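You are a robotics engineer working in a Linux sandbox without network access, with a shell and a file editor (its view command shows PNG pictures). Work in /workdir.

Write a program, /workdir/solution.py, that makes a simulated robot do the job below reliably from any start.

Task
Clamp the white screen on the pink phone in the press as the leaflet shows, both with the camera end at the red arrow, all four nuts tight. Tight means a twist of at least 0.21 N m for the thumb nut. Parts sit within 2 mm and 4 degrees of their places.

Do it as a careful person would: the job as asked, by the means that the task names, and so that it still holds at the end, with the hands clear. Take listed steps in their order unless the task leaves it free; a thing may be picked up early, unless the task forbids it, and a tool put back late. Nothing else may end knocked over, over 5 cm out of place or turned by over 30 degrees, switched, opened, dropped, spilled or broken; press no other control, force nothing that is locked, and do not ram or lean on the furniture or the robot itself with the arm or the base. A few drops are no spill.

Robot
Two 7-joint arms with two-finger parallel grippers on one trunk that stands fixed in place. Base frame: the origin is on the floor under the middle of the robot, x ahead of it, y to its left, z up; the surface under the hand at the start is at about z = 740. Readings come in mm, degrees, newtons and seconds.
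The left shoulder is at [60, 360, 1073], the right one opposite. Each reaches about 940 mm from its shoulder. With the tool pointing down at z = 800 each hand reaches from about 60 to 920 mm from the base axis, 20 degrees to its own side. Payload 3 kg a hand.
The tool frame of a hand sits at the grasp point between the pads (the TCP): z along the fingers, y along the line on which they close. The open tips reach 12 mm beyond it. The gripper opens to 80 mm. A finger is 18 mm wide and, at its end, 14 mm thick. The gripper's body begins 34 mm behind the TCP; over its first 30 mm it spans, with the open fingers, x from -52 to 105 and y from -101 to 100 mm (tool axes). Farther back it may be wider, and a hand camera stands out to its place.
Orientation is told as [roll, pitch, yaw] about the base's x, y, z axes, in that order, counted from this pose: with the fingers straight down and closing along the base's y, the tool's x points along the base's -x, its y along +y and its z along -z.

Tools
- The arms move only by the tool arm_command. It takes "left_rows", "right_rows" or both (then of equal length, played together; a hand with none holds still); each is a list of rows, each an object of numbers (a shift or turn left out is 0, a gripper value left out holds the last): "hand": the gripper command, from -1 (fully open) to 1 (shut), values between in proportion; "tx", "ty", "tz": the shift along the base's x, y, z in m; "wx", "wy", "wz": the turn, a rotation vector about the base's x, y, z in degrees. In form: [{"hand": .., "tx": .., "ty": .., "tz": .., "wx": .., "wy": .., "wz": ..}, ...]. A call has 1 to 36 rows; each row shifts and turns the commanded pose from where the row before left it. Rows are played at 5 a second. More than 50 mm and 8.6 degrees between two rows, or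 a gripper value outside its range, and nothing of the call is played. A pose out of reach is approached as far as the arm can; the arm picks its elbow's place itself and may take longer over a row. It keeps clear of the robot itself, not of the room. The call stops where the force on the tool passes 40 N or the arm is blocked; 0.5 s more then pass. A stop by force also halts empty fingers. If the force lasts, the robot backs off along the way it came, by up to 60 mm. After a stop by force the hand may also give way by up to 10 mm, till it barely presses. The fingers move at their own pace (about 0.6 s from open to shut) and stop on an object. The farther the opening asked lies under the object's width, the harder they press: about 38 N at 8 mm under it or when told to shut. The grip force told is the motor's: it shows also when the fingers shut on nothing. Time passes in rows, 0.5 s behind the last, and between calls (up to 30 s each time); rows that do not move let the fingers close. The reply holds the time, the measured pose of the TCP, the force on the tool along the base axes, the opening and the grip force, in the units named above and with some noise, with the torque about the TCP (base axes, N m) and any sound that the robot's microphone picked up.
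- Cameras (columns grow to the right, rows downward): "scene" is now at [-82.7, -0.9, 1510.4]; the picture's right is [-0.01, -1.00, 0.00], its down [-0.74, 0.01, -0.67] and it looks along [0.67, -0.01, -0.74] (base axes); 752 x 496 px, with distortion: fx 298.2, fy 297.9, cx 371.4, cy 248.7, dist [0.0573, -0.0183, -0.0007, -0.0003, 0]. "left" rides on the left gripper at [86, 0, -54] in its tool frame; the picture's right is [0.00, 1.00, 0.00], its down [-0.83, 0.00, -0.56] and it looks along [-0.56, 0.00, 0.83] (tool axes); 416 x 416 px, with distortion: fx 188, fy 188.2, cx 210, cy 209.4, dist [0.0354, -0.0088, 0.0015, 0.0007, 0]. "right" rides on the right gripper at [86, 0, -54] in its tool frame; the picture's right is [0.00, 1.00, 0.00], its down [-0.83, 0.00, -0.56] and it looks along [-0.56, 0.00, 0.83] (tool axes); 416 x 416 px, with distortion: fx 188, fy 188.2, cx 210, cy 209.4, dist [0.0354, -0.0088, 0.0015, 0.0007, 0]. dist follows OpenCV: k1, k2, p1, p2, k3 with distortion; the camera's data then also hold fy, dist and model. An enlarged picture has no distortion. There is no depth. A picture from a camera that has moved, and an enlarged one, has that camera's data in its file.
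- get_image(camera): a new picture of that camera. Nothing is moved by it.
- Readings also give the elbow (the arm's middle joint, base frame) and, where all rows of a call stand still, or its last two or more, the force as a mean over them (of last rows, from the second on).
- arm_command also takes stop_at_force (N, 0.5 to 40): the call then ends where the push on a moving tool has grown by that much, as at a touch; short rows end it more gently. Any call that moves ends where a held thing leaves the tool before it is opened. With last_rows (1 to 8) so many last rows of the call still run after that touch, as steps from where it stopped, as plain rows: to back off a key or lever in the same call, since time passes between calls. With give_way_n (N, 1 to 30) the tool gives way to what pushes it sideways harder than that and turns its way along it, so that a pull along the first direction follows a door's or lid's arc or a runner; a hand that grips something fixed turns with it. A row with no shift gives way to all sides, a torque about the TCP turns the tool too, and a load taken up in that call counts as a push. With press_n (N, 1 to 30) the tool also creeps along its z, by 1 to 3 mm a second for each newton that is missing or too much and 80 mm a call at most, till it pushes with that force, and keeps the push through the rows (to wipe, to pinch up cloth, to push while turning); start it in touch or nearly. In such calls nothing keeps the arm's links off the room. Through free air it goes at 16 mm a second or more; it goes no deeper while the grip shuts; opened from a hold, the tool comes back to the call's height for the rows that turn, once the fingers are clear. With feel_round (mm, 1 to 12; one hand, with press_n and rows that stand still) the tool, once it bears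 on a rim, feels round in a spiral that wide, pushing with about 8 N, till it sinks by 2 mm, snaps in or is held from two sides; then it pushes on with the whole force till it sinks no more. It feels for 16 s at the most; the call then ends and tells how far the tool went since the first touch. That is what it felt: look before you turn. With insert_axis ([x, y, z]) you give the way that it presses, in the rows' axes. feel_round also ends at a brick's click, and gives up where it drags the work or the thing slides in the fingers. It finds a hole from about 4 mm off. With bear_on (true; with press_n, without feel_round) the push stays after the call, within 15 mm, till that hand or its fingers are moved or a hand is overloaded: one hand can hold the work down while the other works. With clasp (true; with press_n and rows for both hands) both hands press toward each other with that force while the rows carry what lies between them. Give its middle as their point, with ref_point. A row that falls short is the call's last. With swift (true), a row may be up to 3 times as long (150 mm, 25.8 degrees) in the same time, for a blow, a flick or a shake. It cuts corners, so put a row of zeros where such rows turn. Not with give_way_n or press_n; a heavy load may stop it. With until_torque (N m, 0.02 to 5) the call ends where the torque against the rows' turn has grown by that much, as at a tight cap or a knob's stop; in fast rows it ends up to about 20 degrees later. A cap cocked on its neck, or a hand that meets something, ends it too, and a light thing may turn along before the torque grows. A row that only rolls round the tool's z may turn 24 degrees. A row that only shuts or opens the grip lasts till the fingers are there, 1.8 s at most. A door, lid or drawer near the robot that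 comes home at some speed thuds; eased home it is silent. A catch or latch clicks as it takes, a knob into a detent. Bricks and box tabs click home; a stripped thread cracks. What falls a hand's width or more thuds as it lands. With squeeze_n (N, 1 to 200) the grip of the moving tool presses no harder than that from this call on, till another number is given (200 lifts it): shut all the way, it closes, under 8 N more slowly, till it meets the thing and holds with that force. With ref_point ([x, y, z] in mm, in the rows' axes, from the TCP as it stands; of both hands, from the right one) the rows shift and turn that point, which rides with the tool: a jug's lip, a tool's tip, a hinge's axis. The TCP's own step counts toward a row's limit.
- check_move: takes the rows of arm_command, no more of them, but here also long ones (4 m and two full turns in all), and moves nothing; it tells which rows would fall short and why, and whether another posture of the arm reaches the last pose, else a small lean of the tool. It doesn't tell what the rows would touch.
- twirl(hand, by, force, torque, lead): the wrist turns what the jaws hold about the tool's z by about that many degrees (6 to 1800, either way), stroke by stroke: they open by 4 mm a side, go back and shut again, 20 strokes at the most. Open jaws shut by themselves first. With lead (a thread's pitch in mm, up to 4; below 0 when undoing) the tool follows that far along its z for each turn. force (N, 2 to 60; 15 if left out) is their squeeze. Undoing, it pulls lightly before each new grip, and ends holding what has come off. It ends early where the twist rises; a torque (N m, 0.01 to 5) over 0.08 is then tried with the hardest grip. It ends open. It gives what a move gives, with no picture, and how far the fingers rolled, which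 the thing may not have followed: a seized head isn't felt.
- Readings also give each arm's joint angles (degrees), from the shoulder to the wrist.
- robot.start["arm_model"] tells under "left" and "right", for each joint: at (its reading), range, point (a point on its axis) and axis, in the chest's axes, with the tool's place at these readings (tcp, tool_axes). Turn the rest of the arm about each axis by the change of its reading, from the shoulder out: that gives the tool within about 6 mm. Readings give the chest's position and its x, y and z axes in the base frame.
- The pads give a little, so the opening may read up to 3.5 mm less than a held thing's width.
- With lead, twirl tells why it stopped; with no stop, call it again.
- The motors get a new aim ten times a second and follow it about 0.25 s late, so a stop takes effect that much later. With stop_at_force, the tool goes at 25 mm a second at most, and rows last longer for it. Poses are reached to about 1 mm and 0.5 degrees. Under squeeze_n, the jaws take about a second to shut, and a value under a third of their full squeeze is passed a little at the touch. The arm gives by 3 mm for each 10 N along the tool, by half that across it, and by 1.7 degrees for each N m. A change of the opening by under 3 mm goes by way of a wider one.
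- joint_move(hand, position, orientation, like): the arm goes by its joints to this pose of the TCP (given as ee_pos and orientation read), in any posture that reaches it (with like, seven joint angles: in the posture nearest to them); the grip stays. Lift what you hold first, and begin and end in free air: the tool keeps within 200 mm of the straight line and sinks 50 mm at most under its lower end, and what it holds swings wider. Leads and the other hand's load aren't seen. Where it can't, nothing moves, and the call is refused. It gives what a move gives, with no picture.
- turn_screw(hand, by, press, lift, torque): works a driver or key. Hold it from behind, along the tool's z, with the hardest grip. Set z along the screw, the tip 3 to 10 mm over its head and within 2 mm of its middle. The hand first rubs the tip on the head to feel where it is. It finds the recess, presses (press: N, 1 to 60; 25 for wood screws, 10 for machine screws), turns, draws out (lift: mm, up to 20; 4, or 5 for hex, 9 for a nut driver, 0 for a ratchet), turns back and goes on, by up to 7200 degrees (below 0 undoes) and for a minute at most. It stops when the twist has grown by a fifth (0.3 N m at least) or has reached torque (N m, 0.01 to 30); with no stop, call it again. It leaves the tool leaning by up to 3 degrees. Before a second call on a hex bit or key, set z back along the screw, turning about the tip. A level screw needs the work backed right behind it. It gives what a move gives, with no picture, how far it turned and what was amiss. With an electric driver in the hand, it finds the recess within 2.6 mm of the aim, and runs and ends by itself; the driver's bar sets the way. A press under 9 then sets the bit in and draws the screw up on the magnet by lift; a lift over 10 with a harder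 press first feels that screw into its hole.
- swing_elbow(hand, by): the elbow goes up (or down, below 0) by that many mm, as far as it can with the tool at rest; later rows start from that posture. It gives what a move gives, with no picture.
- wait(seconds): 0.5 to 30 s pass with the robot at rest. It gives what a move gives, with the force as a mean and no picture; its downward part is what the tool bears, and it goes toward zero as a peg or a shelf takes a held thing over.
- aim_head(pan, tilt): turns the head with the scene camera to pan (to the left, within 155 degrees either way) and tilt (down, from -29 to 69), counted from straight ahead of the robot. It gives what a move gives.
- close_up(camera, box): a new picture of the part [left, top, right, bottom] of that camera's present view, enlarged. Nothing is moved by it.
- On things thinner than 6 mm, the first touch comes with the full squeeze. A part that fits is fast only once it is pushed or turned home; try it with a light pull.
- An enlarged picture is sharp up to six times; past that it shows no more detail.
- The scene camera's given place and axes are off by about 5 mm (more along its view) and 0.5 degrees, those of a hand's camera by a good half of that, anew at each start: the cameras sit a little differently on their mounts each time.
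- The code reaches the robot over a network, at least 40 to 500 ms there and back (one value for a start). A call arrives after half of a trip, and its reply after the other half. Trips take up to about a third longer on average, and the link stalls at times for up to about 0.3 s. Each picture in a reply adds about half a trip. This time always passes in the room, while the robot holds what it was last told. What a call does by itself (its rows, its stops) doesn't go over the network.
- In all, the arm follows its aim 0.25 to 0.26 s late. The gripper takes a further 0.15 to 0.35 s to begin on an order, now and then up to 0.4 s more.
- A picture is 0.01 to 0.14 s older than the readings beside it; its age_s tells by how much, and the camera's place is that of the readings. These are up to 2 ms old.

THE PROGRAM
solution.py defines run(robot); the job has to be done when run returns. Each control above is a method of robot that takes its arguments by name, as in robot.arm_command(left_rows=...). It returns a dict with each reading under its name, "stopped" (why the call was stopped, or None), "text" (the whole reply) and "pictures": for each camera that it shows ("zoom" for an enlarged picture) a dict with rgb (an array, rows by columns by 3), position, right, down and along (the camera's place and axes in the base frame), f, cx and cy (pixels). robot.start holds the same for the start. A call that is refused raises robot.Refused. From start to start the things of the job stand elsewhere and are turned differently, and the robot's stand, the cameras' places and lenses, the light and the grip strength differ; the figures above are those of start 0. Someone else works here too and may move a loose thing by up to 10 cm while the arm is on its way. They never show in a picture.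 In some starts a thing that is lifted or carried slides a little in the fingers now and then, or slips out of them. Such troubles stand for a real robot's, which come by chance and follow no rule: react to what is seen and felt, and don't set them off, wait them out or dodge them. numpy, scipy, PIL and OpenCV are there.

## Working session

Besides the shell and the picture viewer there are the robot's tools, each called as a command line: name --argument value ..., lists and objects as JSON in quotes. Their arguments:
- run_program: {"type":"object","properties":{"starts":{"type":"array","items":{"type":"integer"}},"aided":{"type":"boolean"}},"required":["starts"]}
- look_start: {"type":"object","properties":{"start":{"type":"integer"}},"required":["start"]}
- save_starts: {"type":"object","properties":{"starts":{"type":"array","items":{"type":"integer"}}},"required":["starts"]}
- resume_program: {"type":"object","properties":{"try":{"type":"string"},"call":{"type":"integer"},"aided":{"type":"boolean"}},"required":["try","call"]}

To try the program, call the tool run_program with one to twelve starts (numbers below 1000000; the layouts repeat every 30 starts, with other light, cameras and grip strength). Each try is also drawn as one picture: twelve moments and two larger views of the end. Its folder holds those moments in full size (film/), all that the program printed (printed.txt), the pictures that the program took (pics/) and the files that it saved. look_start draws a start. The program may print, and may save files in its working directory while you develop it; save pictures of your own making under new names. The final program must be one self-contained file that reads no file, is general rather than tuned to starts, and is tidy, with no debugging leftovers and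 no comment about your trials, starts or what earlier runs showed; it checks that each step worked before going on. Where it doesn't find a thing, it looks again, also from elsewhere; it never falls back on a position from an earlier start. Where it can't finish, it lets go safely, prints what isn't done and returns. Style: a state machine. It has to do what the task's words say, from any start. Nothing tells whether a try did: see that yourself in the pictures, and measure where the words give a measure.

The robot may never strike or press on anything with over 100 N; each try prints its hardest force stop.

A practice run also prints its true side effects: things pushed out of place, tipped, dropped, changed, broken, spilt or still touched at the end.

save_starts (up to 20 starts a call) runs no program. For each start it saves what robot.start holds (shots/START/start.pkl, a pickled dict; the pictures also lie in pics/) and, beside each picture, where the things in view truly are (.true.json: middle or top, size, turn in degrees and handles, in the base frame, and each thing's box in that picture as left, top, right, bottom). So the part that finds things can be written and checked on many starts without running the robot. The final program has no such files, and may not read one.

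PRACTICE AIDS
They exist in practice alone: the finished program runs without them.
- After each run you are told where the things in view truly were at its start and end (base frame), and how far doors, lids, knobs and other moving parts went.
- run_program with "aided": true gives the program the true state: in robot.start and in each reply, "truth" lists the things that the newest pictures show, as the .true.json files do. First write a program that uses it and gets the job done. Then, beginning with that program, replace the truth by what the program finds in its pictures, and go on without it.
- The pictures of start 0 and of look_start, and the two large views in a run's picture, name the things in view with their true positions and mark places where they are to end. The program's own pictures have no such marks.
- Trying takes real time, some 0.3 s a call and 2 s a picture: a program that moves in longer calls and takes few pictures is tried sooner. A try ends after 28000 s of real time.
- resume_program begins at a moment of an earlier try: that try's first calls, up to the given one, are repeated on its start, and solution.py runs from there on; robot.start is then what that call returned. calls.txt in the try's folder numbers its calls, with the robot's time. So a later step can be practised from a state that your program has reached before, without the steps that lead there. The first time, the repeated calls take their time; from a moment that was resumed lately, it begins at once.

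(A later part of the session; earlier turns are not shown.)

View /tmp/m.png

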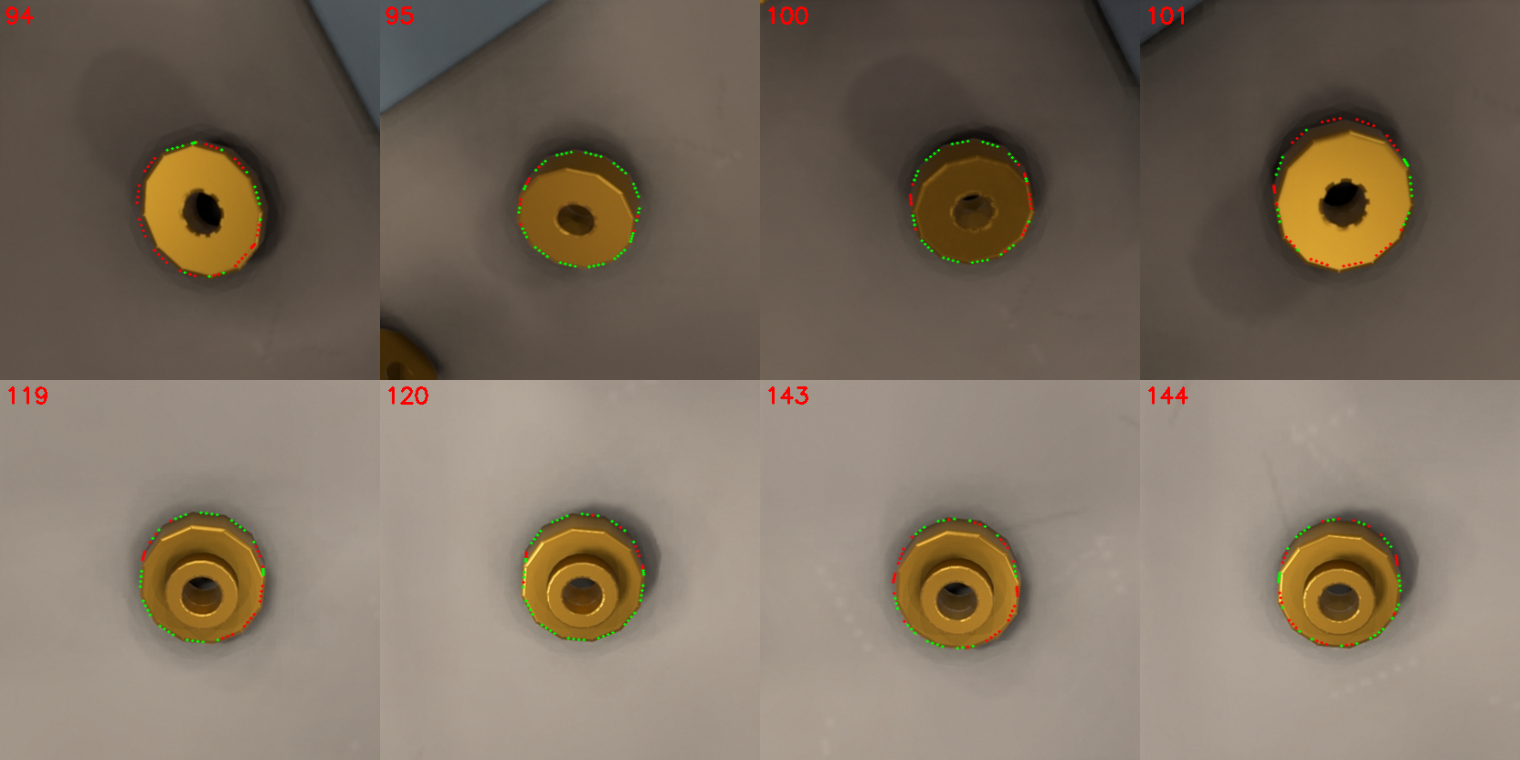

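```bash
cd /workdir/dev; ls; wc -l p1_geometry.py p2_vision.py p3_arm.py p4_job.py; cat build.py; cat x14.py; cat dbg.py
```

```text
build.py
dbg.py
e1.py
e10.py
e2.py
e3.py
e4.py
e5.py
e6.py
e7.py
e8.py
e9.py
ed.py
fit1.py
fit2.py
geo.py
lib0.py
mont.py
p1_geometry.py
p2_vision.py
p3_arm.py
p4_job.py
s.sh
sol.py
t_cem.py
t_cem2.py
t_drift.py
t_leaf.py
t_loc.py
t_loc2.py
t_loc3.py
t_nut.py
t_nut2.py
t_nut3.py
t_plan.py
t_resc.py
t_ring.py
t_ring2.py
t_ring3.py
t_scene.py
t_set.py
t_tw.py
t_why.py
t_why2.py
times.py
tv.py
x1.py
x10.py
x11.py
x12.py
x13.py
x14.py
x2.py
x3.py
x4.py
x5.py
x6.py
x7.py
x8.py
x9.py
xlib.py
   316 p1_geometry.py
   636 p2_vision.py
   298 p3_arm.py
   991 p4_job.py
  2241 total
import sys,os,re
d='/workdir/dev/'
src=''.join(open(d+f).read() for f in ['p1_geometry.py','p2_vision.py','p3_arm.py','p4_job.py'])
open(d+'sol.py','w').write(src+'\n\ndef trace(*a):\n    pass\n')
if len(sys.argv)==1: src=re.sub(r'(?m)^ +trace\(.*\n','',src)
for f in sys.argv[1:]: src+='\n\n'+open(d+f).read()
open('/workdir/solution.py','w').write(src)
# nuts only; each is tumbled until it has lain toppled once
def run(robot):
    job=Job(robot); b=job.bench
    Bench.open_seats=lambda self:[s for s in self.steps[-1][:3] if s not in self.filled]
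    st={}
    grasp=Job.grasp
    def g(self):
        key=len(b.filled); part=self.plan.part
        if part.pose.tilt>150: st[key]=9
        r=grasp(self)
        if r is State.CARRY and st.get(key,0)<3:
            st[key]=st.get(key,0)+1; arm=self.plan.arm
            x=b.press.p[0]-165; y=b.press.p[1]
            arm.travel(tool_pose(x,y,900,0),b.safe_z)
            arm.move(tool_pose(x,y,b.table_z+120,0,Y*-78))
            arm.set_opening(40); print('# FORCED DROP',arm.pose.p.round(),yaw_and_lean(arm.pose)[1].round())
            arm.move(tool_pose(x,y,900,0)); arm.shut()
            self.check_hold()
        return r
    Job.grasp=g
    look=Job.look_for
    def l(self,name,place):
        r=look(self,name,place)
        print('# truth',[(t['centre'],t['yaw'],t.get('tilt')) for t in self.link.readings.get('truth',[]) if name in t['name'] and np.hypot(*(np.array(t['centre'][:2])-place[:2]))<130],'| middle',self.bench.loose[-1].middle.round(1) if r else None)
        return r
    Job.look_for=l
    def r(self):
        self.bench.filled[self.plan.seat]=self.plan.seat.pose.moved(Z*8); self.plan.arm.rise(self.bench.safe_z); return State.CHOOSE
    Job.run_nut_down=r
    Job.tighten=lambda self: State.FINISH
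    try: job.run()
    finally:
        dump(); print('setbacks',len(job.setbacks)); print('.'*10+'\n'+(' '*99+'\n')*25)
import pickle as _pk
_shots=[]
_call=Link.call
def _logged(self,control,**a):
    r=_call(self,control,**a)
    h=a.get('hand') or a.get('camera') or ('left' if 'left_rows' in a else 'right')
    R=self.readings
    if h=='scene':
        if control in('close_up','get_image'): _shots.append(dict(hand=h,pic=r['pictures']['zoom' if control=='close_up' else h]))
        return r
    if control=='close_up':
        _shots.append(dict(hand=h,pic=r['pictures']['zoom'],pos=R[h+'_ee_pos'],ori=R[h+'_orientation'],width=R[h+'_width'],t=R['t']))
        print(f'  [shot {len(_shots)-1}]')
    else:
        o={k:v for k,v in a.items() if not k.endswith('_rows') and k not in('hand','like','position','orientation')}
        extra=[l for l in r['text'].split('\n') if l and (not l.startswith(('left','right','chest','head','t:','stop')) or 'short' in l)]
        print('  ',control[:5],h[0],o or '',R['t'],R[h+'_ee_pos'],R[h+'_orientation'],'F',R[h+'_force'],'Tz',R[h+'_ft_torque'][2],'w',R[h+'_width'],R[h+'_grasp_force'],'j7',R[h+'_joint angles'][6],(r['stopped'] or '').split('; the comm')[0].replace('stopped in ',''),extra or '')
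    return r
Link.call=_logged
def dump(): _pk.dump(_shots,open('shots.pkl','wb'))
def ps(p): 
    return f"{p.p.round(1)} yaw {p.yaw:.1f} tilt {p.tilt:.1f}"

np.set_printoptions(suppress=True)
_linit=Link.__init__
def _init(self,robot):
    pics=robot.start.get('pictures') or {}
    if not all(c in pics for c in ('left','right','scene')):
        robot.start['pictures']={c:robot.get_image(camera=c)['pictures'][c] for c in ('left','right','scene')}
    _linit(self,robot)
Link.__init__=_init

import time as _time
_t0=_time.time()
def trace(tag,pose=None,q=None):
    print('#',tag,ps(pose) if pose else '', '' if q is None else f'q{q:.2f}')
def _wrap(name):
    f=getattr(Job,name)
    def g(self):
        print(f'== {name} [{_time.time()-_t0:.0f}s real, {_time.process_time():.0f} cpu]')
        r=f(self)
        if name=='choose' and self.plan and r is State.APPROACH:
            p=self.plan; t=p.part.pose*p.grip; print('# plan',p.arm.name,p.part.name,p.part.pose.p.round(),'cost',round(p.cost,2),'wrist',round(p.arm.wrist_angle(t)),'lean',yaw_and_lean(t)[1].round(),'seat',p.seat and p.seat.pose.p,'rest',p.rest and p.rest.p)
        if name=='survey': print('# loose',[(p.name[:6],p.pose.p.round().tolist(),round(p.pose.yaw),round(p.pose.tilt),round(p.quality,2)) for p in self.bench.loose],'leaflet',ps(self.bench.leaflet))
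        return r
    setattr(Job,name,g)
for _s in State:
    if _s is not State.END: _wrap(_s.name.lower())
def run(robot):
    job=Job(robot)
    try: job.run()
    finally:
        dump(); print('setbacks',len(job.setbacks)); print('.'*10+'\n'+(' '*99+'\n')*25)
```

```bash
cd /workdir/dev; cat p1_geometry.py p2_vision.py
```

```text
"""Clamp the screen on the phone in the screen press, in the order of the leaflet.

Lengths are in mm, angles in degrees, forces in N; poses are in the robot's base frame
unless a name says otherwise.
"""
import copy
import dataclasses
import enum
import functools
import itertools
import math
from dataclasses import dataclass

import cv2
import numpy as np
from scipy.ndimage import map_coordinates, maximum_filter1d
from scipy.optimize import least_squares, linear_sum_assignment
from scipy.spatial import ConvexHull
from scipy.spatial.transform import Rotation


# --------------------------------------------------------------------------- geometry

X, Y, Z = np.eye(3)


def turn(rotation_vector):
    return cv2.Rodrigues(np.radians(np.array(rotation_vector, float)))[0]


def wrap(angle, period=360.0):
    return (angle + period / 2) % period - period / 2


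def unit(vectors):
    return vectors / np.maximum(np.linalg.norm(vectors, axis=-1, keepdims=True), 1e-9)


def angle_between(a, b):
    return math.degrees(math.acos(max(-1.0, min(1.0, np.dot(a, b)))))


class Pose:
    """A rigid placement. `pose * other` chains two poses or carries points."""

    def __init__(self, p=(0, 0, 0), R=None):
        self.p = np.array(p, float)
        self.R = np.eye(3) if R is None else np.array(R, float)

    @staticmethod
    def level(x, y, z, yaw):
        return Pose((x, y, z), turn(Z * yaw))

    def __mul__(self, other):
        if isinstance(other, Pose):
            return Pose(self * other.p, self.R @ other.R)
        return np.asarray(other, float) @ self.R.T + self.p

    def inverse(self):
        return Pose(-self.R.T @ self.p, self.R.T)

    def moved(self, shift=(0, 0, 0), rotation=(0, 0, 0)):
        """Shifted, and turned about its own origin, along the axes of the outer frame."""
        return Pose(self.p + shift, turn(rotation) @ self.R)

    def at_height(self, z):
        return Pose((self.p[0], self.p[1], z), self.R)

    def rotation_to(self, other):
        return Rotation.from_matrix(other.R @ self.R.T).as_rotvec(degrees=True)

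    def gap_to(self, other):
        return float(np.linalg.norm(other.p[:2] - self.p[:2]))

    @property
    def yaw(self):
        return math.degrees(math.atan2(self.R[1, 0], self.R[0, 0]))

    @property
    def tilt(self):
        return angle_between(self.R[:, 2], Z)


class Solid:
    """A convex body, given by its corners."""

    def __init__(self, corners):
        self.corners = np.array(corners, float)
        hull = ConvexHull(self.corners)
        self.planes = np.unique(hull.equations.round(6), axis=0)
        self.edges = []
        for i, neighbours in enumerate(hull.neighbors):
            for j in neighbours:
                one, other = hull.equations[i, :3], hull.equations[j, :3]
                if i < j and one @ other < 0.999:
                    a, b = np.intersect1d(hull.simplices[i], hull.simplices[j])
                    self.edges.append((self.corners[a], self.corners[b], one, other))

    def at(self, pose):
        placed = copy.copy(self)
        normals = self.planes[..., :3] @ pose.R.T
        placed.corners = pose * self.corners
        placed.planes = np.concatenate([normals, self.planes[..., 3:] - normals @ pose.p[:, None]], axis=-1)
        return placed

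    def first_hit(self, eye, points, grown=0.0):
        """Where the ray from the eye (0) through each point (1) enters; inf if it misses."""
        start = self.planes[:, :3] @ eye + self.planes[:, 3] - grown
        rate = (points - eye) @ self.planes[:, :3].T
        rate[np.abs(rate) < 1e-9] = 1e-9
        crossing = -start / rate
        enter = np.where(rate < 0, crossing, -np.inf).max(axis=1)
        leave = np.where(rate > 0, crossing, np.inf).min(axis=1)
        return np.where((enter < leave) & (leave > 0), enter, np.inf)


class Cluster:
    """Several solids, stacked so that their gaps to others can be worked out at once."""

    def __init__(self, solids):
        def stacked(arrays):
            most = max(len(array) for array in arrays)
            return np.array([np.resize(array, (most, array.shape[1])) for array in arrays])

        self.corners = stacked([solid.corners for solid in solids])
        self.planes = stacked([solid.planes for solid in solids])

    at = Solid.at

    def gaps_across_faces(self, other):
        heights = self.planes[..., :3].reshape(-1, 3) @ other.corners.transpose(1, 2, 0)
        return (heights.min(axis=0).reshape(*self.planes.shape[:2], -1) + self.planes[..., 3:]).max(axis=1)

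    def clearance(self, other):
        """A lower bound of the gap between two clusters; below 0 if they may overlap."""
        return np.maximum(self.gaps_across_faces(other), other.gaps_across_faces(self).T).min()


def prism(outline, low, high):
    return Solid([(x, y, z) for x, y in outline for z in (low, high)])


def rectangle(half_x, half_y, x=0.0, y=0.0):
    return [(x + sx * half_x, y + sy * half_y) for sx, sy in ((1, 1), (-1, 1), (-1, -1), (1, -1))]


def rounded_rectangle(half_x, half_y, radius):
    return rectangle(half_x, half_y - radius) + rectangle(half_x - radius, half_y)


def circle(radius, x=0.0, y=0.0, sides=12, phase=0.0):
    angles = np.radians(phase + np.arange(sides) * 360 / sides)
    return list(zip(x + radius * np.cos(angles), y + radius * np.sin(angles)))


def drawn(outline, z, facing=Z):
    """The edges of a figure on a face that looks up or down."""
    corners = [np.array([x, y, z], float) for x, y in outline]
    return [(a, b, facing, facing) for a, b in zip(corners, corners[1:] + corners[:1])]


class Shape:
    """A thing as convex solids, with sample points on the edges that a camera can find."""

    def __init__(self, solids, edges=None, spacing=2.0, yellow=False):
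        self.solids, self.yellow = solids, yellow
        self.corners = np.vstack([solid.corners for solid in solids])
        self.low, self.high = self.corners.min(axis=0), self.corners.max(axis=0)
        self.middle = (self.low + self.high) / 2
        self.radius = np.linalg.norm(self.high - self.low) / 2
        if edges is None:
            edges = [edge for solid in solids for edge in solid.edges]
        samples = []
        for a, b, one, other in edges:
            length = np.linalg.norm(b - a)
            count = max(1, int((length - 2) / spacing))
            for offset in (np.arange(count) - (count - 1) / 2) * spacing:
                samples.append(((a + b) / 2 + offset * unit(b - a), unit(b - a), one, other))
        self.points, self.tangents, self.face_a, self.face_b = np.array(samples).transpose(1, 0, 2)

    def at(self, pose):
        return [solid.at(pose) for solid in self.solids]


# --------------------------------------------------------------------------- the kit

ROUGH_TABLE_Z = 740.0
SIGNS = ((1, 1), (-1, 1), (-1, -1), (1, -1))

# The press: origin in the middle of its top face, x towards the red arrow.
PRESS_THICKNESS = 14.0
SOCKETS = [(64.0 * sx, 31.0 * sy) for sx, sy in SIGNS]
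SOCKET_DEPTH = 5.0
STOP_TOP = 26.0
POSTS = [(30.0 * sx, 48.0 * sy) for sx, sy in SIGNS]
POST_HEIGHT = 55.0
ARROW = [(79.5, 12.0), (79.5, -12.0), (92.3, 0.0)]
PRESS_SLAB = prism(rounded_rectangle(95, 65, 6), -PRESS_THICKNESS, 0)
POST_SOLIDS = [prism(circle(radius, x, y), 0, height) for x, y in POSTS
               for radius, height in ((5.5, 30), (4.0, POST_HEIGHT))]


def long_edges(solid):
    """The level edges of a slab, without its rounded corners."""
    return [edge for edge in solid.edges
            if abs(edge[0][2] - edge[1][2]) < 0.1 and np.linalg.norm(edge[0] - edge[1]) > 12]


def slab(half_width, thickness, radius, marks=()):
    body = prism(rounded_rectangle(62, half_width, radius), 0, thickness)
    return Shape([body], long_edges(body) + [e for mark in marks for e in drawn(mark, thickness)], 2.5)


def corner_stop():
    """A square foot with two walls, on its +x and +y sides, bevelled at the top."""
    profile = ((10, 5), (10, 31), (1, 31), (-1.5, 26), (-1.5, 5))
    wall = np.array([(x, y, z) for x, z in profile for y in (-10, 10)], float)
    foot = prism(rectangle(9.85, 9.85), 0.6, 5)
    return Shape([foot, Solid(wall), Solid(wall[:, [1, 0, 2]])], spacing=1.5, yellow=True)


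def thumb_nut():
    """A twelve-sided disc on a collar."""
    return Shape([prism(circle(13.8, phase=15), 5, 14), prism(circle(8, phase=15), 0, 5)], spacing=1.2, yellow=True)


def press_shape(empty_sockets, outline=True):
    edges = [edge for x, y in empty_sockets for edge in drawn(rectangle(10.25, 10.25, x, y), 0)]
    if outline:
        edges += [edge for edge in long_edges(PRESS_SLAB) if edge[0][2] == 0] + drawn(ARROW, 0)
    return Shape([PRESS_SLAB] + POST_SOLIDS, edges)


# The parts: origin in the middle of the underside, x towards the camera end.
SHAPES = {
    "corner stop": corner_stop(),
    "black pad": slab(29, 5, 6),
    "phone": slab(29, 8, 7, [rectangle(33, 17.9, -12, -6.1), rectangle(16, 16.9, 40.6, -7.1)]),
    "screen": slab(29, 3, 7, [rectangle(48.8, 26, -1, 0)]),
    "red pad": slab(29, 5, 6),
    "pressure plate": slab(29, 10, 6),
    "clamp bar": slab(10, 10, 0.5, [circle(4.8, x) for x in (-48, 48)]),
    "thumb nut": thumb_nut(),
}
LAYERS = ("black pad", "phone", "screen", "red pad", "pressure plate")
SMALL_PARTS = ("corner stop", "thumb nut")
COLLAR_RIM = Shape([prism(circle(8, sides=24), 0, 5)], drawn(circle(8, sides=24), 0, -Z))


def face(middle, ends, half_width, end_start):
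    """Coloured fields of a top face: (colour, half length, half width, x and y of the middle)."""
    return [(middle, 20, 0.4 * half_width, 0, 0)] + [
        (ends, (60.5 - end_start) / 2, 0.7 * half_width, sign * (60.5 + end_start) / 2, 0) for sign in (1, -1)]


FACES = {
    "black pad": face("dark", "dark", 29, 52),
    "phone": face("dark", "pink", 29, 57.5),
    "screen": face("dark", "light", 29, 52),
    "red pad": face("red", "red", 29, 52),
    "pressure plate": face("light", "light", 29, 52),
    "clamp bar": face("blue", "blue", 10, 54),
}

# The flat parts are laid out on risers, on thin boards.
BOARD_THICKNESS = 8.0
RISER_HEIGHT = 15.0
TRAY_HEIGHT = 72.0

# The leaflet: origin in the middle of its foot, leaning away along x.
LEAFLET_SIZE = (420.0, 300.0)
LEAFLET_LEAN = 30.0
LEAFLET_FOOT = 5.0
LEAFLET_ROWS = (7.9, 95.1, 182.3, 269.5)
LEAFLET_COLUMNS = (-200.6, -100.3, 0.0, 100.3, 200.6)


def on_leaflet(across, up):
    lean = math.radians(LEAFLET_LEAN)
    across, up = np.broadcast_arrays(across, up)
    return np.stack([up * math.sin(lean), across, LEAFLET_FOOT + up * math.cos(lean)], axis=-1).reshape(-1, 3)


LEAFLET_FACE = on_leaflet(np.array([[-0.5], [0.5]]) * LEAFLET_SIZE[0], np.array([0, LEAFLET_SIZE[1]]))
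LEAFLET = Solid(np.vstack([LEAFLET_FACE, LEAFLET_FACE * (1, 1, 0)]))


# --------------------------------------------------------------------------- the gripper

TOOL_DOWN = np.diag([-1.0, 1.0, -1.0])
FINGER_TIP = 12.0
MOUNT = Pose((86, 0, -54), np.array([[0, 1, 0], [-0.8271, 0, -0.5621], [-0.5621, 0, 0.8271]]).T)
PALM = [
    Solid([(x, y, z) for z, half in ((-34, 19), (-100, 32)) for x, y in rectangle(half, 102)]),
    prism(rectangle(13, 18, x=-40), -86, -44),
    prism(circle(90), -310, -100),
]
CAMERA_BODY = prism(rectangle(19, 15, x=87), -90, -36)


@functools.cache
def fingers(opening):
    """Both fingers in the tool's frame, each as its pad and its shank."""
    solids = []
    for side in (1, -1):
        def ring(z, half_x, inner, outer):
            return [(x, side * (opening / 2 + y), z) for x in (-half_x, half_x) for y in (inner, outer)]
        solids.append(Solid(ring(FINGER_TIP, 9, 0, 14) + ring(-7, 9, 0, 15)))
        solids.append(Solid(ring(-7, 9, 6, 15) + ring(-26, 11, 10, 27) + ring(-34, 11, 10, 27)))
    return solids


@functools.cache
def gripper(opening):
    return Cluster(fingers(opening) + PALM + [CAMERA_BODY])

# --------------------------------------------------------------------------- pictures

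class View:
    """One picture with the pose of its camera and whatever hides part of it."""

    def __init__(self, picture, pose=None, hidden_by=(), grey=None):
        axes = np.array([picture["right"], picture["down"], picture["along"]], float).T
        self.pose = pose or Pose(picture["position"], Rotation.from_matrix(axes).as_matrix())
        self.hidden_by = list(hidden_by)
        self.rgb = cv2.GaussianBlur(np.asarray(picture["rgb"], np.float32), (0, 0), 0.8)
        self.size = np.array(self.rgb.shape[1::-1])
        self.focal = np.array([picture["f"], picture.get("fy", picture["f"])], float)
        self.centre = np.array([picture["cx"], picture["cy"]], float)
        self.distortion = np.array(picture.get("dist", np.zeros(5)), float)
        self.grey = self.commonest_grey() if grey is None else grey

    def project(self, points, pose=None):
        local = (pose or self.pose).inverse() * points
        flat = local[..., :2] / np.maximum(local[..., 2:], 1.0)
        if self.distortion.any():
            k1, k2, p1, p2 = self.distortion[:4]
            x, y = flat[..., 0], flat[..., 1]
            r2 = np.minimum(x * x + y * y, 3.0)
            gain = 1 + k1 * r2 + k2 * r2 * r2
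            flat = np.stack([x * gain + 2 * p1 * x * y + p2 * (r2 + 2 * x * x),
                             y * gain + 2 * p2 * x * y + p1 * (r2 + 2 * y * y)], axis=-1)
        return self.centre + self.focal * flat

    def on_plane(self, pixel, z):
        matrix = np.array([[self.focal[0], 0, self.centre[0]], [0, self.focal[1], self.centre[1]], [0, 0, 1]])
        flat = cv2.undistortPoints(np.array([[pixel]], float), matrix, self.distortion)[0, 0]
        ray = self.pose.R @ np.append(flat, 1)
        return self.pose.p + ray * (z - self.pose.p[2]) / min(ray[2], -1e-3)

    def pixels_per_mm(self, point):
        return self.focal[0] / max(1.0, (point - self.pose.p) @ self.pose.R[:, 2])

    def inside(self, pixels, margin=2):
        return ((pixels > margin) & (pixels < self.size - 1 - margin)).all(axis=-1)

    def sees(self, points):
        free = self.inside(self.project(points))
        for solid in self.hidden_by:
            free &= solid.first_hit(self.pose.p, points, grown=1.0) > 1
        return free

    def sample(self, pixels):
        where = [pixels[..., 1], pixels[..., 0]]
        return np.stack([map_coordinates(self.rgb[..., c], where, order=1, mode="nearest")
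                         for c in range(3)], axis=-1)

    def colours(self, points):
        """The colours of those of the points that are in sight."""
        return self.sample(self.project(points[self.sees(points)]))

    def commonest_grey(self):
        """The colour of neutral grey in this picture, taken from the table and the press."""
        pixels = self.rgb[::4, ::4].reshape(-1, 3) + 1
        spread = np.ptp(pixels, axis=1) / pixels.max(axis=1)
        plain = pixels[(spread <= max(0.25, np.quantile(spread, 0.1))) & (pixels.min(axis=1) > 50)]
        return np.median(plain if len(plain) else pixels, axis=0)


def yellowness(rgb):
< truncated lines 381-679 >
...    for turned in (pose, pose * HALF_TURN):
            turned, quality = fit_pose([view], shape, turned.at_height(centre[2]), on_table(8, 4))
            if quality > 0.4 and (colour_share(view, turned * patch((83, 87), (-3, 3), 0), "red") or 0) > 0.4:
                fits.append((quality, turned))
    return max(fits, key=lambda fit: fit[0], default=(0, None))[1]


def find_leaflet(view, press):
    """The pose of the leaflet behind the press, known by its ruled grid of drawings, or None."""
    rules = np.vstack([on_leaflet(np.linspace(-195, 195, 14), up) for up in LEAFLET_ROWS]
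                      + [on_leaflet(across, np.linspace(105, 260, 8)) for across in LEAFLET_COLUMNS])
    drawings = np.vstack([on_leaflet(np.array([-152, -50, 50, 152]) + aside, up)
                          for up in (135, 222) for aside in (-15, 0, 15)]
                         + [on_leaflet(np.array([45, 10, -95, -130, -155]), 48)])
    grey = view.rgb.mean(axis=2)
    paper = cv2.morphologyEx(grey, cv2.MORPH_CLOSE, np.ones((5, 5)))
    line = np.minimum((paper - grey) / (paper + 5), 0.06) / 0.06

    def contrast(read):
        lanes = np.quantile(read(paper, rules), 0.2, axis=1)
        return (lanes - read(grey, drawings).mean(axis=1)) / (lanes + 30)

    def best(around, reach, step, yaws, score):
        places = patch((-reach[0], reach[0]), (-reach[1], reach[1]), 0, step) + around
        scored = []
        for yaw in yaws:
            def read(image, points):
                pixels = view.project(points @ turn(Z * yaw).T + places[:, None]).astype(np.float32)
                return cv2.remap(image, pixels[..., 0], pixels[..., 1], cv2.INTER_LINEAR,
                                 borderMode=cv2.BORDER_REPLICATE)
            scores = score(read)
            scored.append((scores.max(), yaw, *places[scores.argmax()]))
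        value, yaw, x, y, z = max(scored)
        return value, Pose.level(x, y, z, yaw)

    def ruled(read):
        return read(line, rules).mean(axis=1) + contrast(read)

    _, pose = best(press.p + (210, 0, -PRESS_THICKNESS), (150, 240), 10, np.arange(-27, 28, 3), contrast)
    _, pose = best(pose.p, (30, 16), 2, pose.yaw + np.arange(-8, 8.1, 1), ruled)
    value, pose = best(pose.p, (3, 3), 0.5, pose.yaw + np.arange(-1, 1.1, 0.25), ruled)
    return pose if value > 0.8 else None


# The faces that a small part can rest on, as turns from upright.
RESTING_TURNS = {
    "corner stop": [(0, 0, 0), (90, 0, 0), (-90, 0, 0), (0, 90, 0), (0, -90, 0), (180, 0, 0), (74.5, -74.5, 0)],
    "thumb nut": [(0, 0, 0), (90, 0, 0), (180, 0, 0)],
}


def resting_pose(name, rotation, x, y, z, yaw):
    """The pose of a part that rests on a surface, with its middle over (x, y)."""
    shape = SHAPES[name]
    matrix = turn(Z * yaw) @ turn(rotation)
    drop = 0 if not any(rotation) else (shape.corners @ matrix.T)[:, 2].min()
    return Pose(np.array([x, y, z - drop]) - (matrix @ shape.middle) * (1, 1, 0), matrix)


def silhouette(view, shape, pose, origin, size):
    mask = np.zeros(size[::-1], np.uint8)
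    for solid in shape.solids:
        hull = cv2.convexHull(np.rint((view.project(pose * solid.corners) - origin) * 16).astype(np.int32))
        cv2.fillConvexPoly(mask, hull, 1, shift=4)
    return mask


def match_small_part(view, mask, pixel, z, fallen):
    """The stop or nut whose silhouette explains the yellow round this pixel best."""
    place = view.on_plane(pixel, z + 12)
    scale = view.pixels_per_mm(place)
    half, slack = int(30 * scale) + 4, int(16 * scale)
    padded = cv2.copyMakeBorder(mask, *[half + slack] * 4, cv2.BORDER_CONSTANT).astype(np.float32)
    column, row = np.rint(pixel).astype(int)
    window = padded[row:row + 2 * (half + slack) + 1, column:column + 2 * (half + slack) + 1]
    rim = np.ones((2 * max(1, round(2 * scale)) + 1,) * 2, np.uint8)
    matches = []
    for name, rotations in RESTING_TURNS.items():
        for rotation in rotations if fallen else rotations[:1]:
            span = 360 if name == "corner stop" or rotation[0] == 90 else 30
            for yaw in range(0, span, 15):
                pose = resting_pose(name, rotation, place[0], place[1], z, yaw)
                body = silhouette(view, SHAPES[name], pose, (column - half, row - half), (2 * half + 1,) * 2)
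                ring = cv2.dilate(body, rim) - body
                template = (body / max(1, body.sum()) - 0.4 * ring / max(1, ring.sum())).astype(np.float32)
                _, score, _, offset = cv2.minMaxLoc(cv2.matchTemplate(window, template, cv2.TM_CCORR))
                shift = view.on_plane(np.add(pixel, offset) - slack, z + 12) - place
                matches.append((score, len(matches), name, pose.moved(shift)))
    parts = []
    for score, _, name, pose in sorted(matches, reverse=True)[:8]:
        if score > 0.65:
            pose, quality = refine_pose([view], SHAPES[name], pose, on_table(4, 15), (2.5, 1.5, 0.8, 0.5))
            parts.append(Part(name, pose, quality))
    return max(parts, key=lambda part: part.quality - 0.12 * part.toppled, default=None)


def find_small_parts(view, z, wanted, known=(), fallen=False):
    """The stops and nuts in a view, other than the known ones, where wanted(place) holds."""
    def cover(part):
        margin = 2 * round(1 + 2 * view.pixels_per_mm(part.middle)) + 1
        return cv2.dilate(silhouette(view, part.shape, part.pose, (0, 0), tuple(view.size)), np.ones((margin, margin)))

    mask = colour_classes(view.rgb, view.grey)["yellow"].astype(np.uint8)
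    unexplained = mask.copy()
    for part in known:
        unexplained[cover(part) > 0] = 0
    parts = []
    for _ in range(40):
        filled = cv2.morphologyEx(unexplained, cv2.MORPH_CLOSE, np.ones((3, 3), np.uint8))
        count, labels, stats, centres = cv2.connectedComponentsWithStats(filled)
        blobs = []
        for i in range(1, count):
            place = view.on_plane(centres[i], z + 12)
            area = stats[i, cv2.CC_STAT_AREA] / view.pixels_per_mm(place) ** 2
            if 220 < area < 7000 and wanted(place):
                blobs.append((area, i))
        if not blobs:
            break
        area, i = min(blobs)
        blob = (labels == i).astype(np.uint8)
        pixel = centres[i] if area < 1100 else cv2.minMaxLoc(cv2.distanceTransform(blob, cv2.DIST_L2, 3))[3]
        part = match_small_part(view, mask, np.array(pixel, float), z, fallen)
        if part and part.quality > 0.45 and not part.is_among([*parts, *known]):
            parts.append(part)
            blob = cover(part)
        unexplained[blob > 0] = 0
    return parts


def is_in_place(view, part):
    """Whether the scene camera still shows a part at its pose."""
    pose, quality = refine_pose([view], part.shape, part.pose, on_table(3, 2), (3, 1.5, 0.8, 0.5))
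    return (quality > 0.45 and pose.gap_to(part.pose) < 5
            and (part.name in SMALL_PARTS or face_match(view, Part(part.name, pose)) > 0.4))


def laid_flat(part, heights):
    """The nearest pose in which a part would rest on a surface at one of these heights."""
    downs = [part.pose.R @ turn(rotation).T @ -Z for rotation in RESTING_TURNS.get(part.name, [(0, 0, 0)])]
    down = min(downs, key=lambda direction: direction[2])
    slant = unit(np.cross(down, -Z)) * angle_between(down, -Z)
    level = Part(part.name, twisted(part.pose, part.middle, np.append(np.zeros(3), slant)))
    underside = level.heights.min() if level.toppled else level.pose.p[2]
    return level.pose.moved(-Z * min(underside - np.array(heights), key=abs))


def in_sight(views, part):
    """Whether enough of a part at this pose would show in one of the views to tell that it is there."""
    return max(view.sees(part.pose * part.shape.points).mean() for view in views) > 0.35


def told_from_lookalikes(views, part):
    """The part as it is, or turned the way that the views clearly show it."""
    others = [Part(part.name, *fit_pose(views, part.shape, part.pose * change, on_table(3, 6)))
              for change in LOOKALIKES.get(part.name, ())]
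    return max([part, *others], key=lambda fit: fit.quality + 0.05 * (fit is part))


def is_level_nut(part):
    return part.name == "thumb nut" and not 50 < part.pose.tilt < 130


def shows_other_face(view, nut):
    """Whether a level nut lies the other way up than its pose has it, going by the rim of its collar."""
    collar_up = nut.pose if nut.pose.tilt > 90 else nut.pose * DISC_FLIP
    _, share = refine_pose([view], COLLAR_RIM, collar_up, freedoms((1, 1, 0)), (1.2, 0.6, 0.5))
    return (share > 0.35) != (nut.pose.tilt > 90)


def measure_part(views, part, heights, doubt):
    """A part that lies within so many mm of its supposed pose, measured from close by.

    If it is near one of the surfaces, it is taken to lie flat on it, unless the views clearly show otherwise.
    """
    wide = on_table(doubt, doubt * min(3.0, 50 / part.shape.radius))
    free = Part(part.name, *fit_pose(views, part.shape, part.pose, wide, freedoms((0, 0, 2), (4, 4, 0))))
    if is_level_nut(free) and shows_other_face(views[0], free):
        part = free = Part(part.name, free.pose * DISC_FLIP, free.quality)
    flat = [Part(part.name, *fit_pose(views, part.shape, pose, wide))
            for start, z in itertools.product((part, free), heights) for pose in [laid_flat(start, [z])]
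            if np.linalg.norm(pose * part.shape.middle - start.middle) < 6]
    best = max([*flat, free], key=lambda fit: fit.quality * in_sight(views, fit) - FLAT_BONUS * (fit is free))
    return best if is_level_nut(best) else told_from_lookalikes(views, best)


def slanted_guesses(views, name, place, floor):
    """Poses round a place, at any slant, at which a flat part's colours and outline suit the views best.

    Random poses are bred with one another for a number of rounds.
    """
    shape, random = SHAPES[name], np.random.default_rng(0)
    half_x, half_y, half_z = shape.high - shape.middle
    fields = [(colour, patch((x - 0.9 * along, x + 0.9 * along), (-across, across), half_z, max(across, 6.0)))
              for colour, along, across, x, _ in FACES[name]]
    rim = np.array([(x, side * half_y, 0, 0, side, 0) for x in np.linspace(-50, 50, 7) for side in (1, -1)]
                   + [(side * half_x, y * half_y, 0, side, 0, 0) for y in (-0.6, 0, 0.6) for side in (1, -1)])
    points = np.vstack([rim[:, :3] - 2.5 * rim[:, 3:], rim[:, :3] + 2.5 * rim[:, 3:]] + [field for _, field in fields])
    ends = np.cumsum([len(rim), len(rim)] + [len(field) for _, field in fields])[:-1]

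    def suitability(values):
        rotations = Rotation.from_euler("xyz", values[:, 3:], degrees=True).as_matrix()
        placed = points @ rotations.transpose(0, 2, 1) + values[:, None, :3]
        scores = -1.0 * (placed[..., 2].min(axis=1) < floor - 3)
        for view in views:
            pixels = view.project(placed).astype(np.float32)
            inner, outer, *seen = np.split(cv2.remap(view.rgb, pixels, None, cv2.INTER_LINEAR), ends, axis=1)
            edges = np.tanh(3 * np.linalg.norm(inner - outer, axis=2) / ((inner + outer).mean(axis=2) + 20))
            shares = [colour_classes(rgb, view.grey)[colour].mean(axis=1) for (colour, _), rgb in zip(fields, seen)]
            scores += (0.3 + edges.mean(axis=1)) * np.mean(shares, axis=0) * view.inside(pixels).mean(axis=1)
        return scores

    middle = np.array([place[0], place[1], floor + 28, 0, 0, 0])
    spread = np.array([120, 120, 26, 85, 35, 90])
    values = middle + spread * random.uniform(-1, 1, (30000, 6))
    families = []
    for index in np.argsort(-suitability(values))[:2000]:
        if len(families) < 30 and all(np.abs((values[index] - other) / spread).max() > 0.3 for other in families):
            families.append(values[index])
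    families = np.array(families)
    for size in np.geomspace(1, 0.08, 24):
        steps = random.normal(size=(len(families), 120, 6)) * size * np.array([10, 10, 10, 18, 10, 10])
        steps[:, 0] = 0
        young = families[:, None] + steps
        scores = suitability(young.reshape(-1, 6)).reshape(len(families), -1)
        families = young[np.arange(len(families)), scores.argmax(axis=1)]
    families[:, 3:5] = wrap(families[:, 3:5], 180)
    return [Pose(best[:3], Rotation.from_euler("xyz", best[3:], degrees=True).as_matrix()) * Pose(-shape.middle)
            for best in families[np.argsort(-scores.max(axis=1))[:4]]]


def locate_part(views, name, place, heights, guesses, known, wanted):
    """A part of this name, other than the known ones, from two close views of a place; or None.

    It is sought on surfaces at the given heights, and at the guessed poses.
    """
    shape = SHAPES[name]
    guesses = list(guesses)
    for view, z in itertools.product(views, heights):
        if name in SMALL_PARTS:
            small = [part for part in known if part.name in SMALL_PARTS]
            guesses += [part.pose for part in find_small_parts(view, z, wanted, small, True) if part.name == name]
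        else:
            figure = ([(62, shape.high[1], 0, 0)], FACES[name])
            found = find_figures(view, Pose((place[0], place[1], z + shape.high[2])), 190, [figure])[0]
            guesses += [pose.at_height(z) for _, pose in found[:2]]
    if name not in SMALL_PARTS:
        guesses += slanted_guesses(views, name, place, min(heights))
    if name in ("phone", "screen"):
        guesses += [pose * HALF_TURN for pose in guesses]
    elif name == "thumb nut":
        guesses += [pose * DISC_FLIP.at_height(14) for pose in guesses]
    scored = []
    for pose in guesses:
        free = Part(name, *refine_pose(views, shape, pose, freedoms((8, 8, 8), (8, 8, 8)), (8, 5, 3, 1.5, 0.8, 0.5)))
        flat = [Part(name, *fit_pose(views, shape, laid_flat(start, heights), on_table(5, 250 / shape.radius)))
                for start in (Part(name, pose), free)]
        scored += [(part.quality - FLAT_BONUS * (part is free) - 0.12 * part.toppled, part) for part in (*flat, free)
                   if part.quality > 0.6 and part.heights.min() > min(heights) - 2.5 and in_sight(views, part)
                   and not part.is_among(other for other in known if other.name == name)
                   and (name in SMALL_PARTS or max(face_match(view, part) for view in views) > 0.5)]
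    return max(scored, key=lambda pair: pair[0], default=(0, None))[1]


def measure_in_hand(view, shape, tool, held):
    """A held part's pose in the tool's frame: it may have slid along the pads or swung between them."""
    fine = freedoms((0, 0.5, 0), (0.5, 0, 0.7), tool.R)
    best = fit_pose([view], shape, tool * held, freedoms((4, 0, 2.5), (0, 5, 0), tool.R), fine)
    for swing in (0, 25, -25, 50, -50):
        if swing == 0 or best[1] < 0.5:
            guess = tool * twisted(held, 8 * Z, np.append(5 * Z, swing * Y))
            fit = fit_pose([view], shape, guess, freedoms((6, 0, 6), (0, 15, 0), tool.R), fine)
            best = fit if fit[1] > best[1] + 0.03 else best
    return tool.inverse() * best[0], best[1]
```

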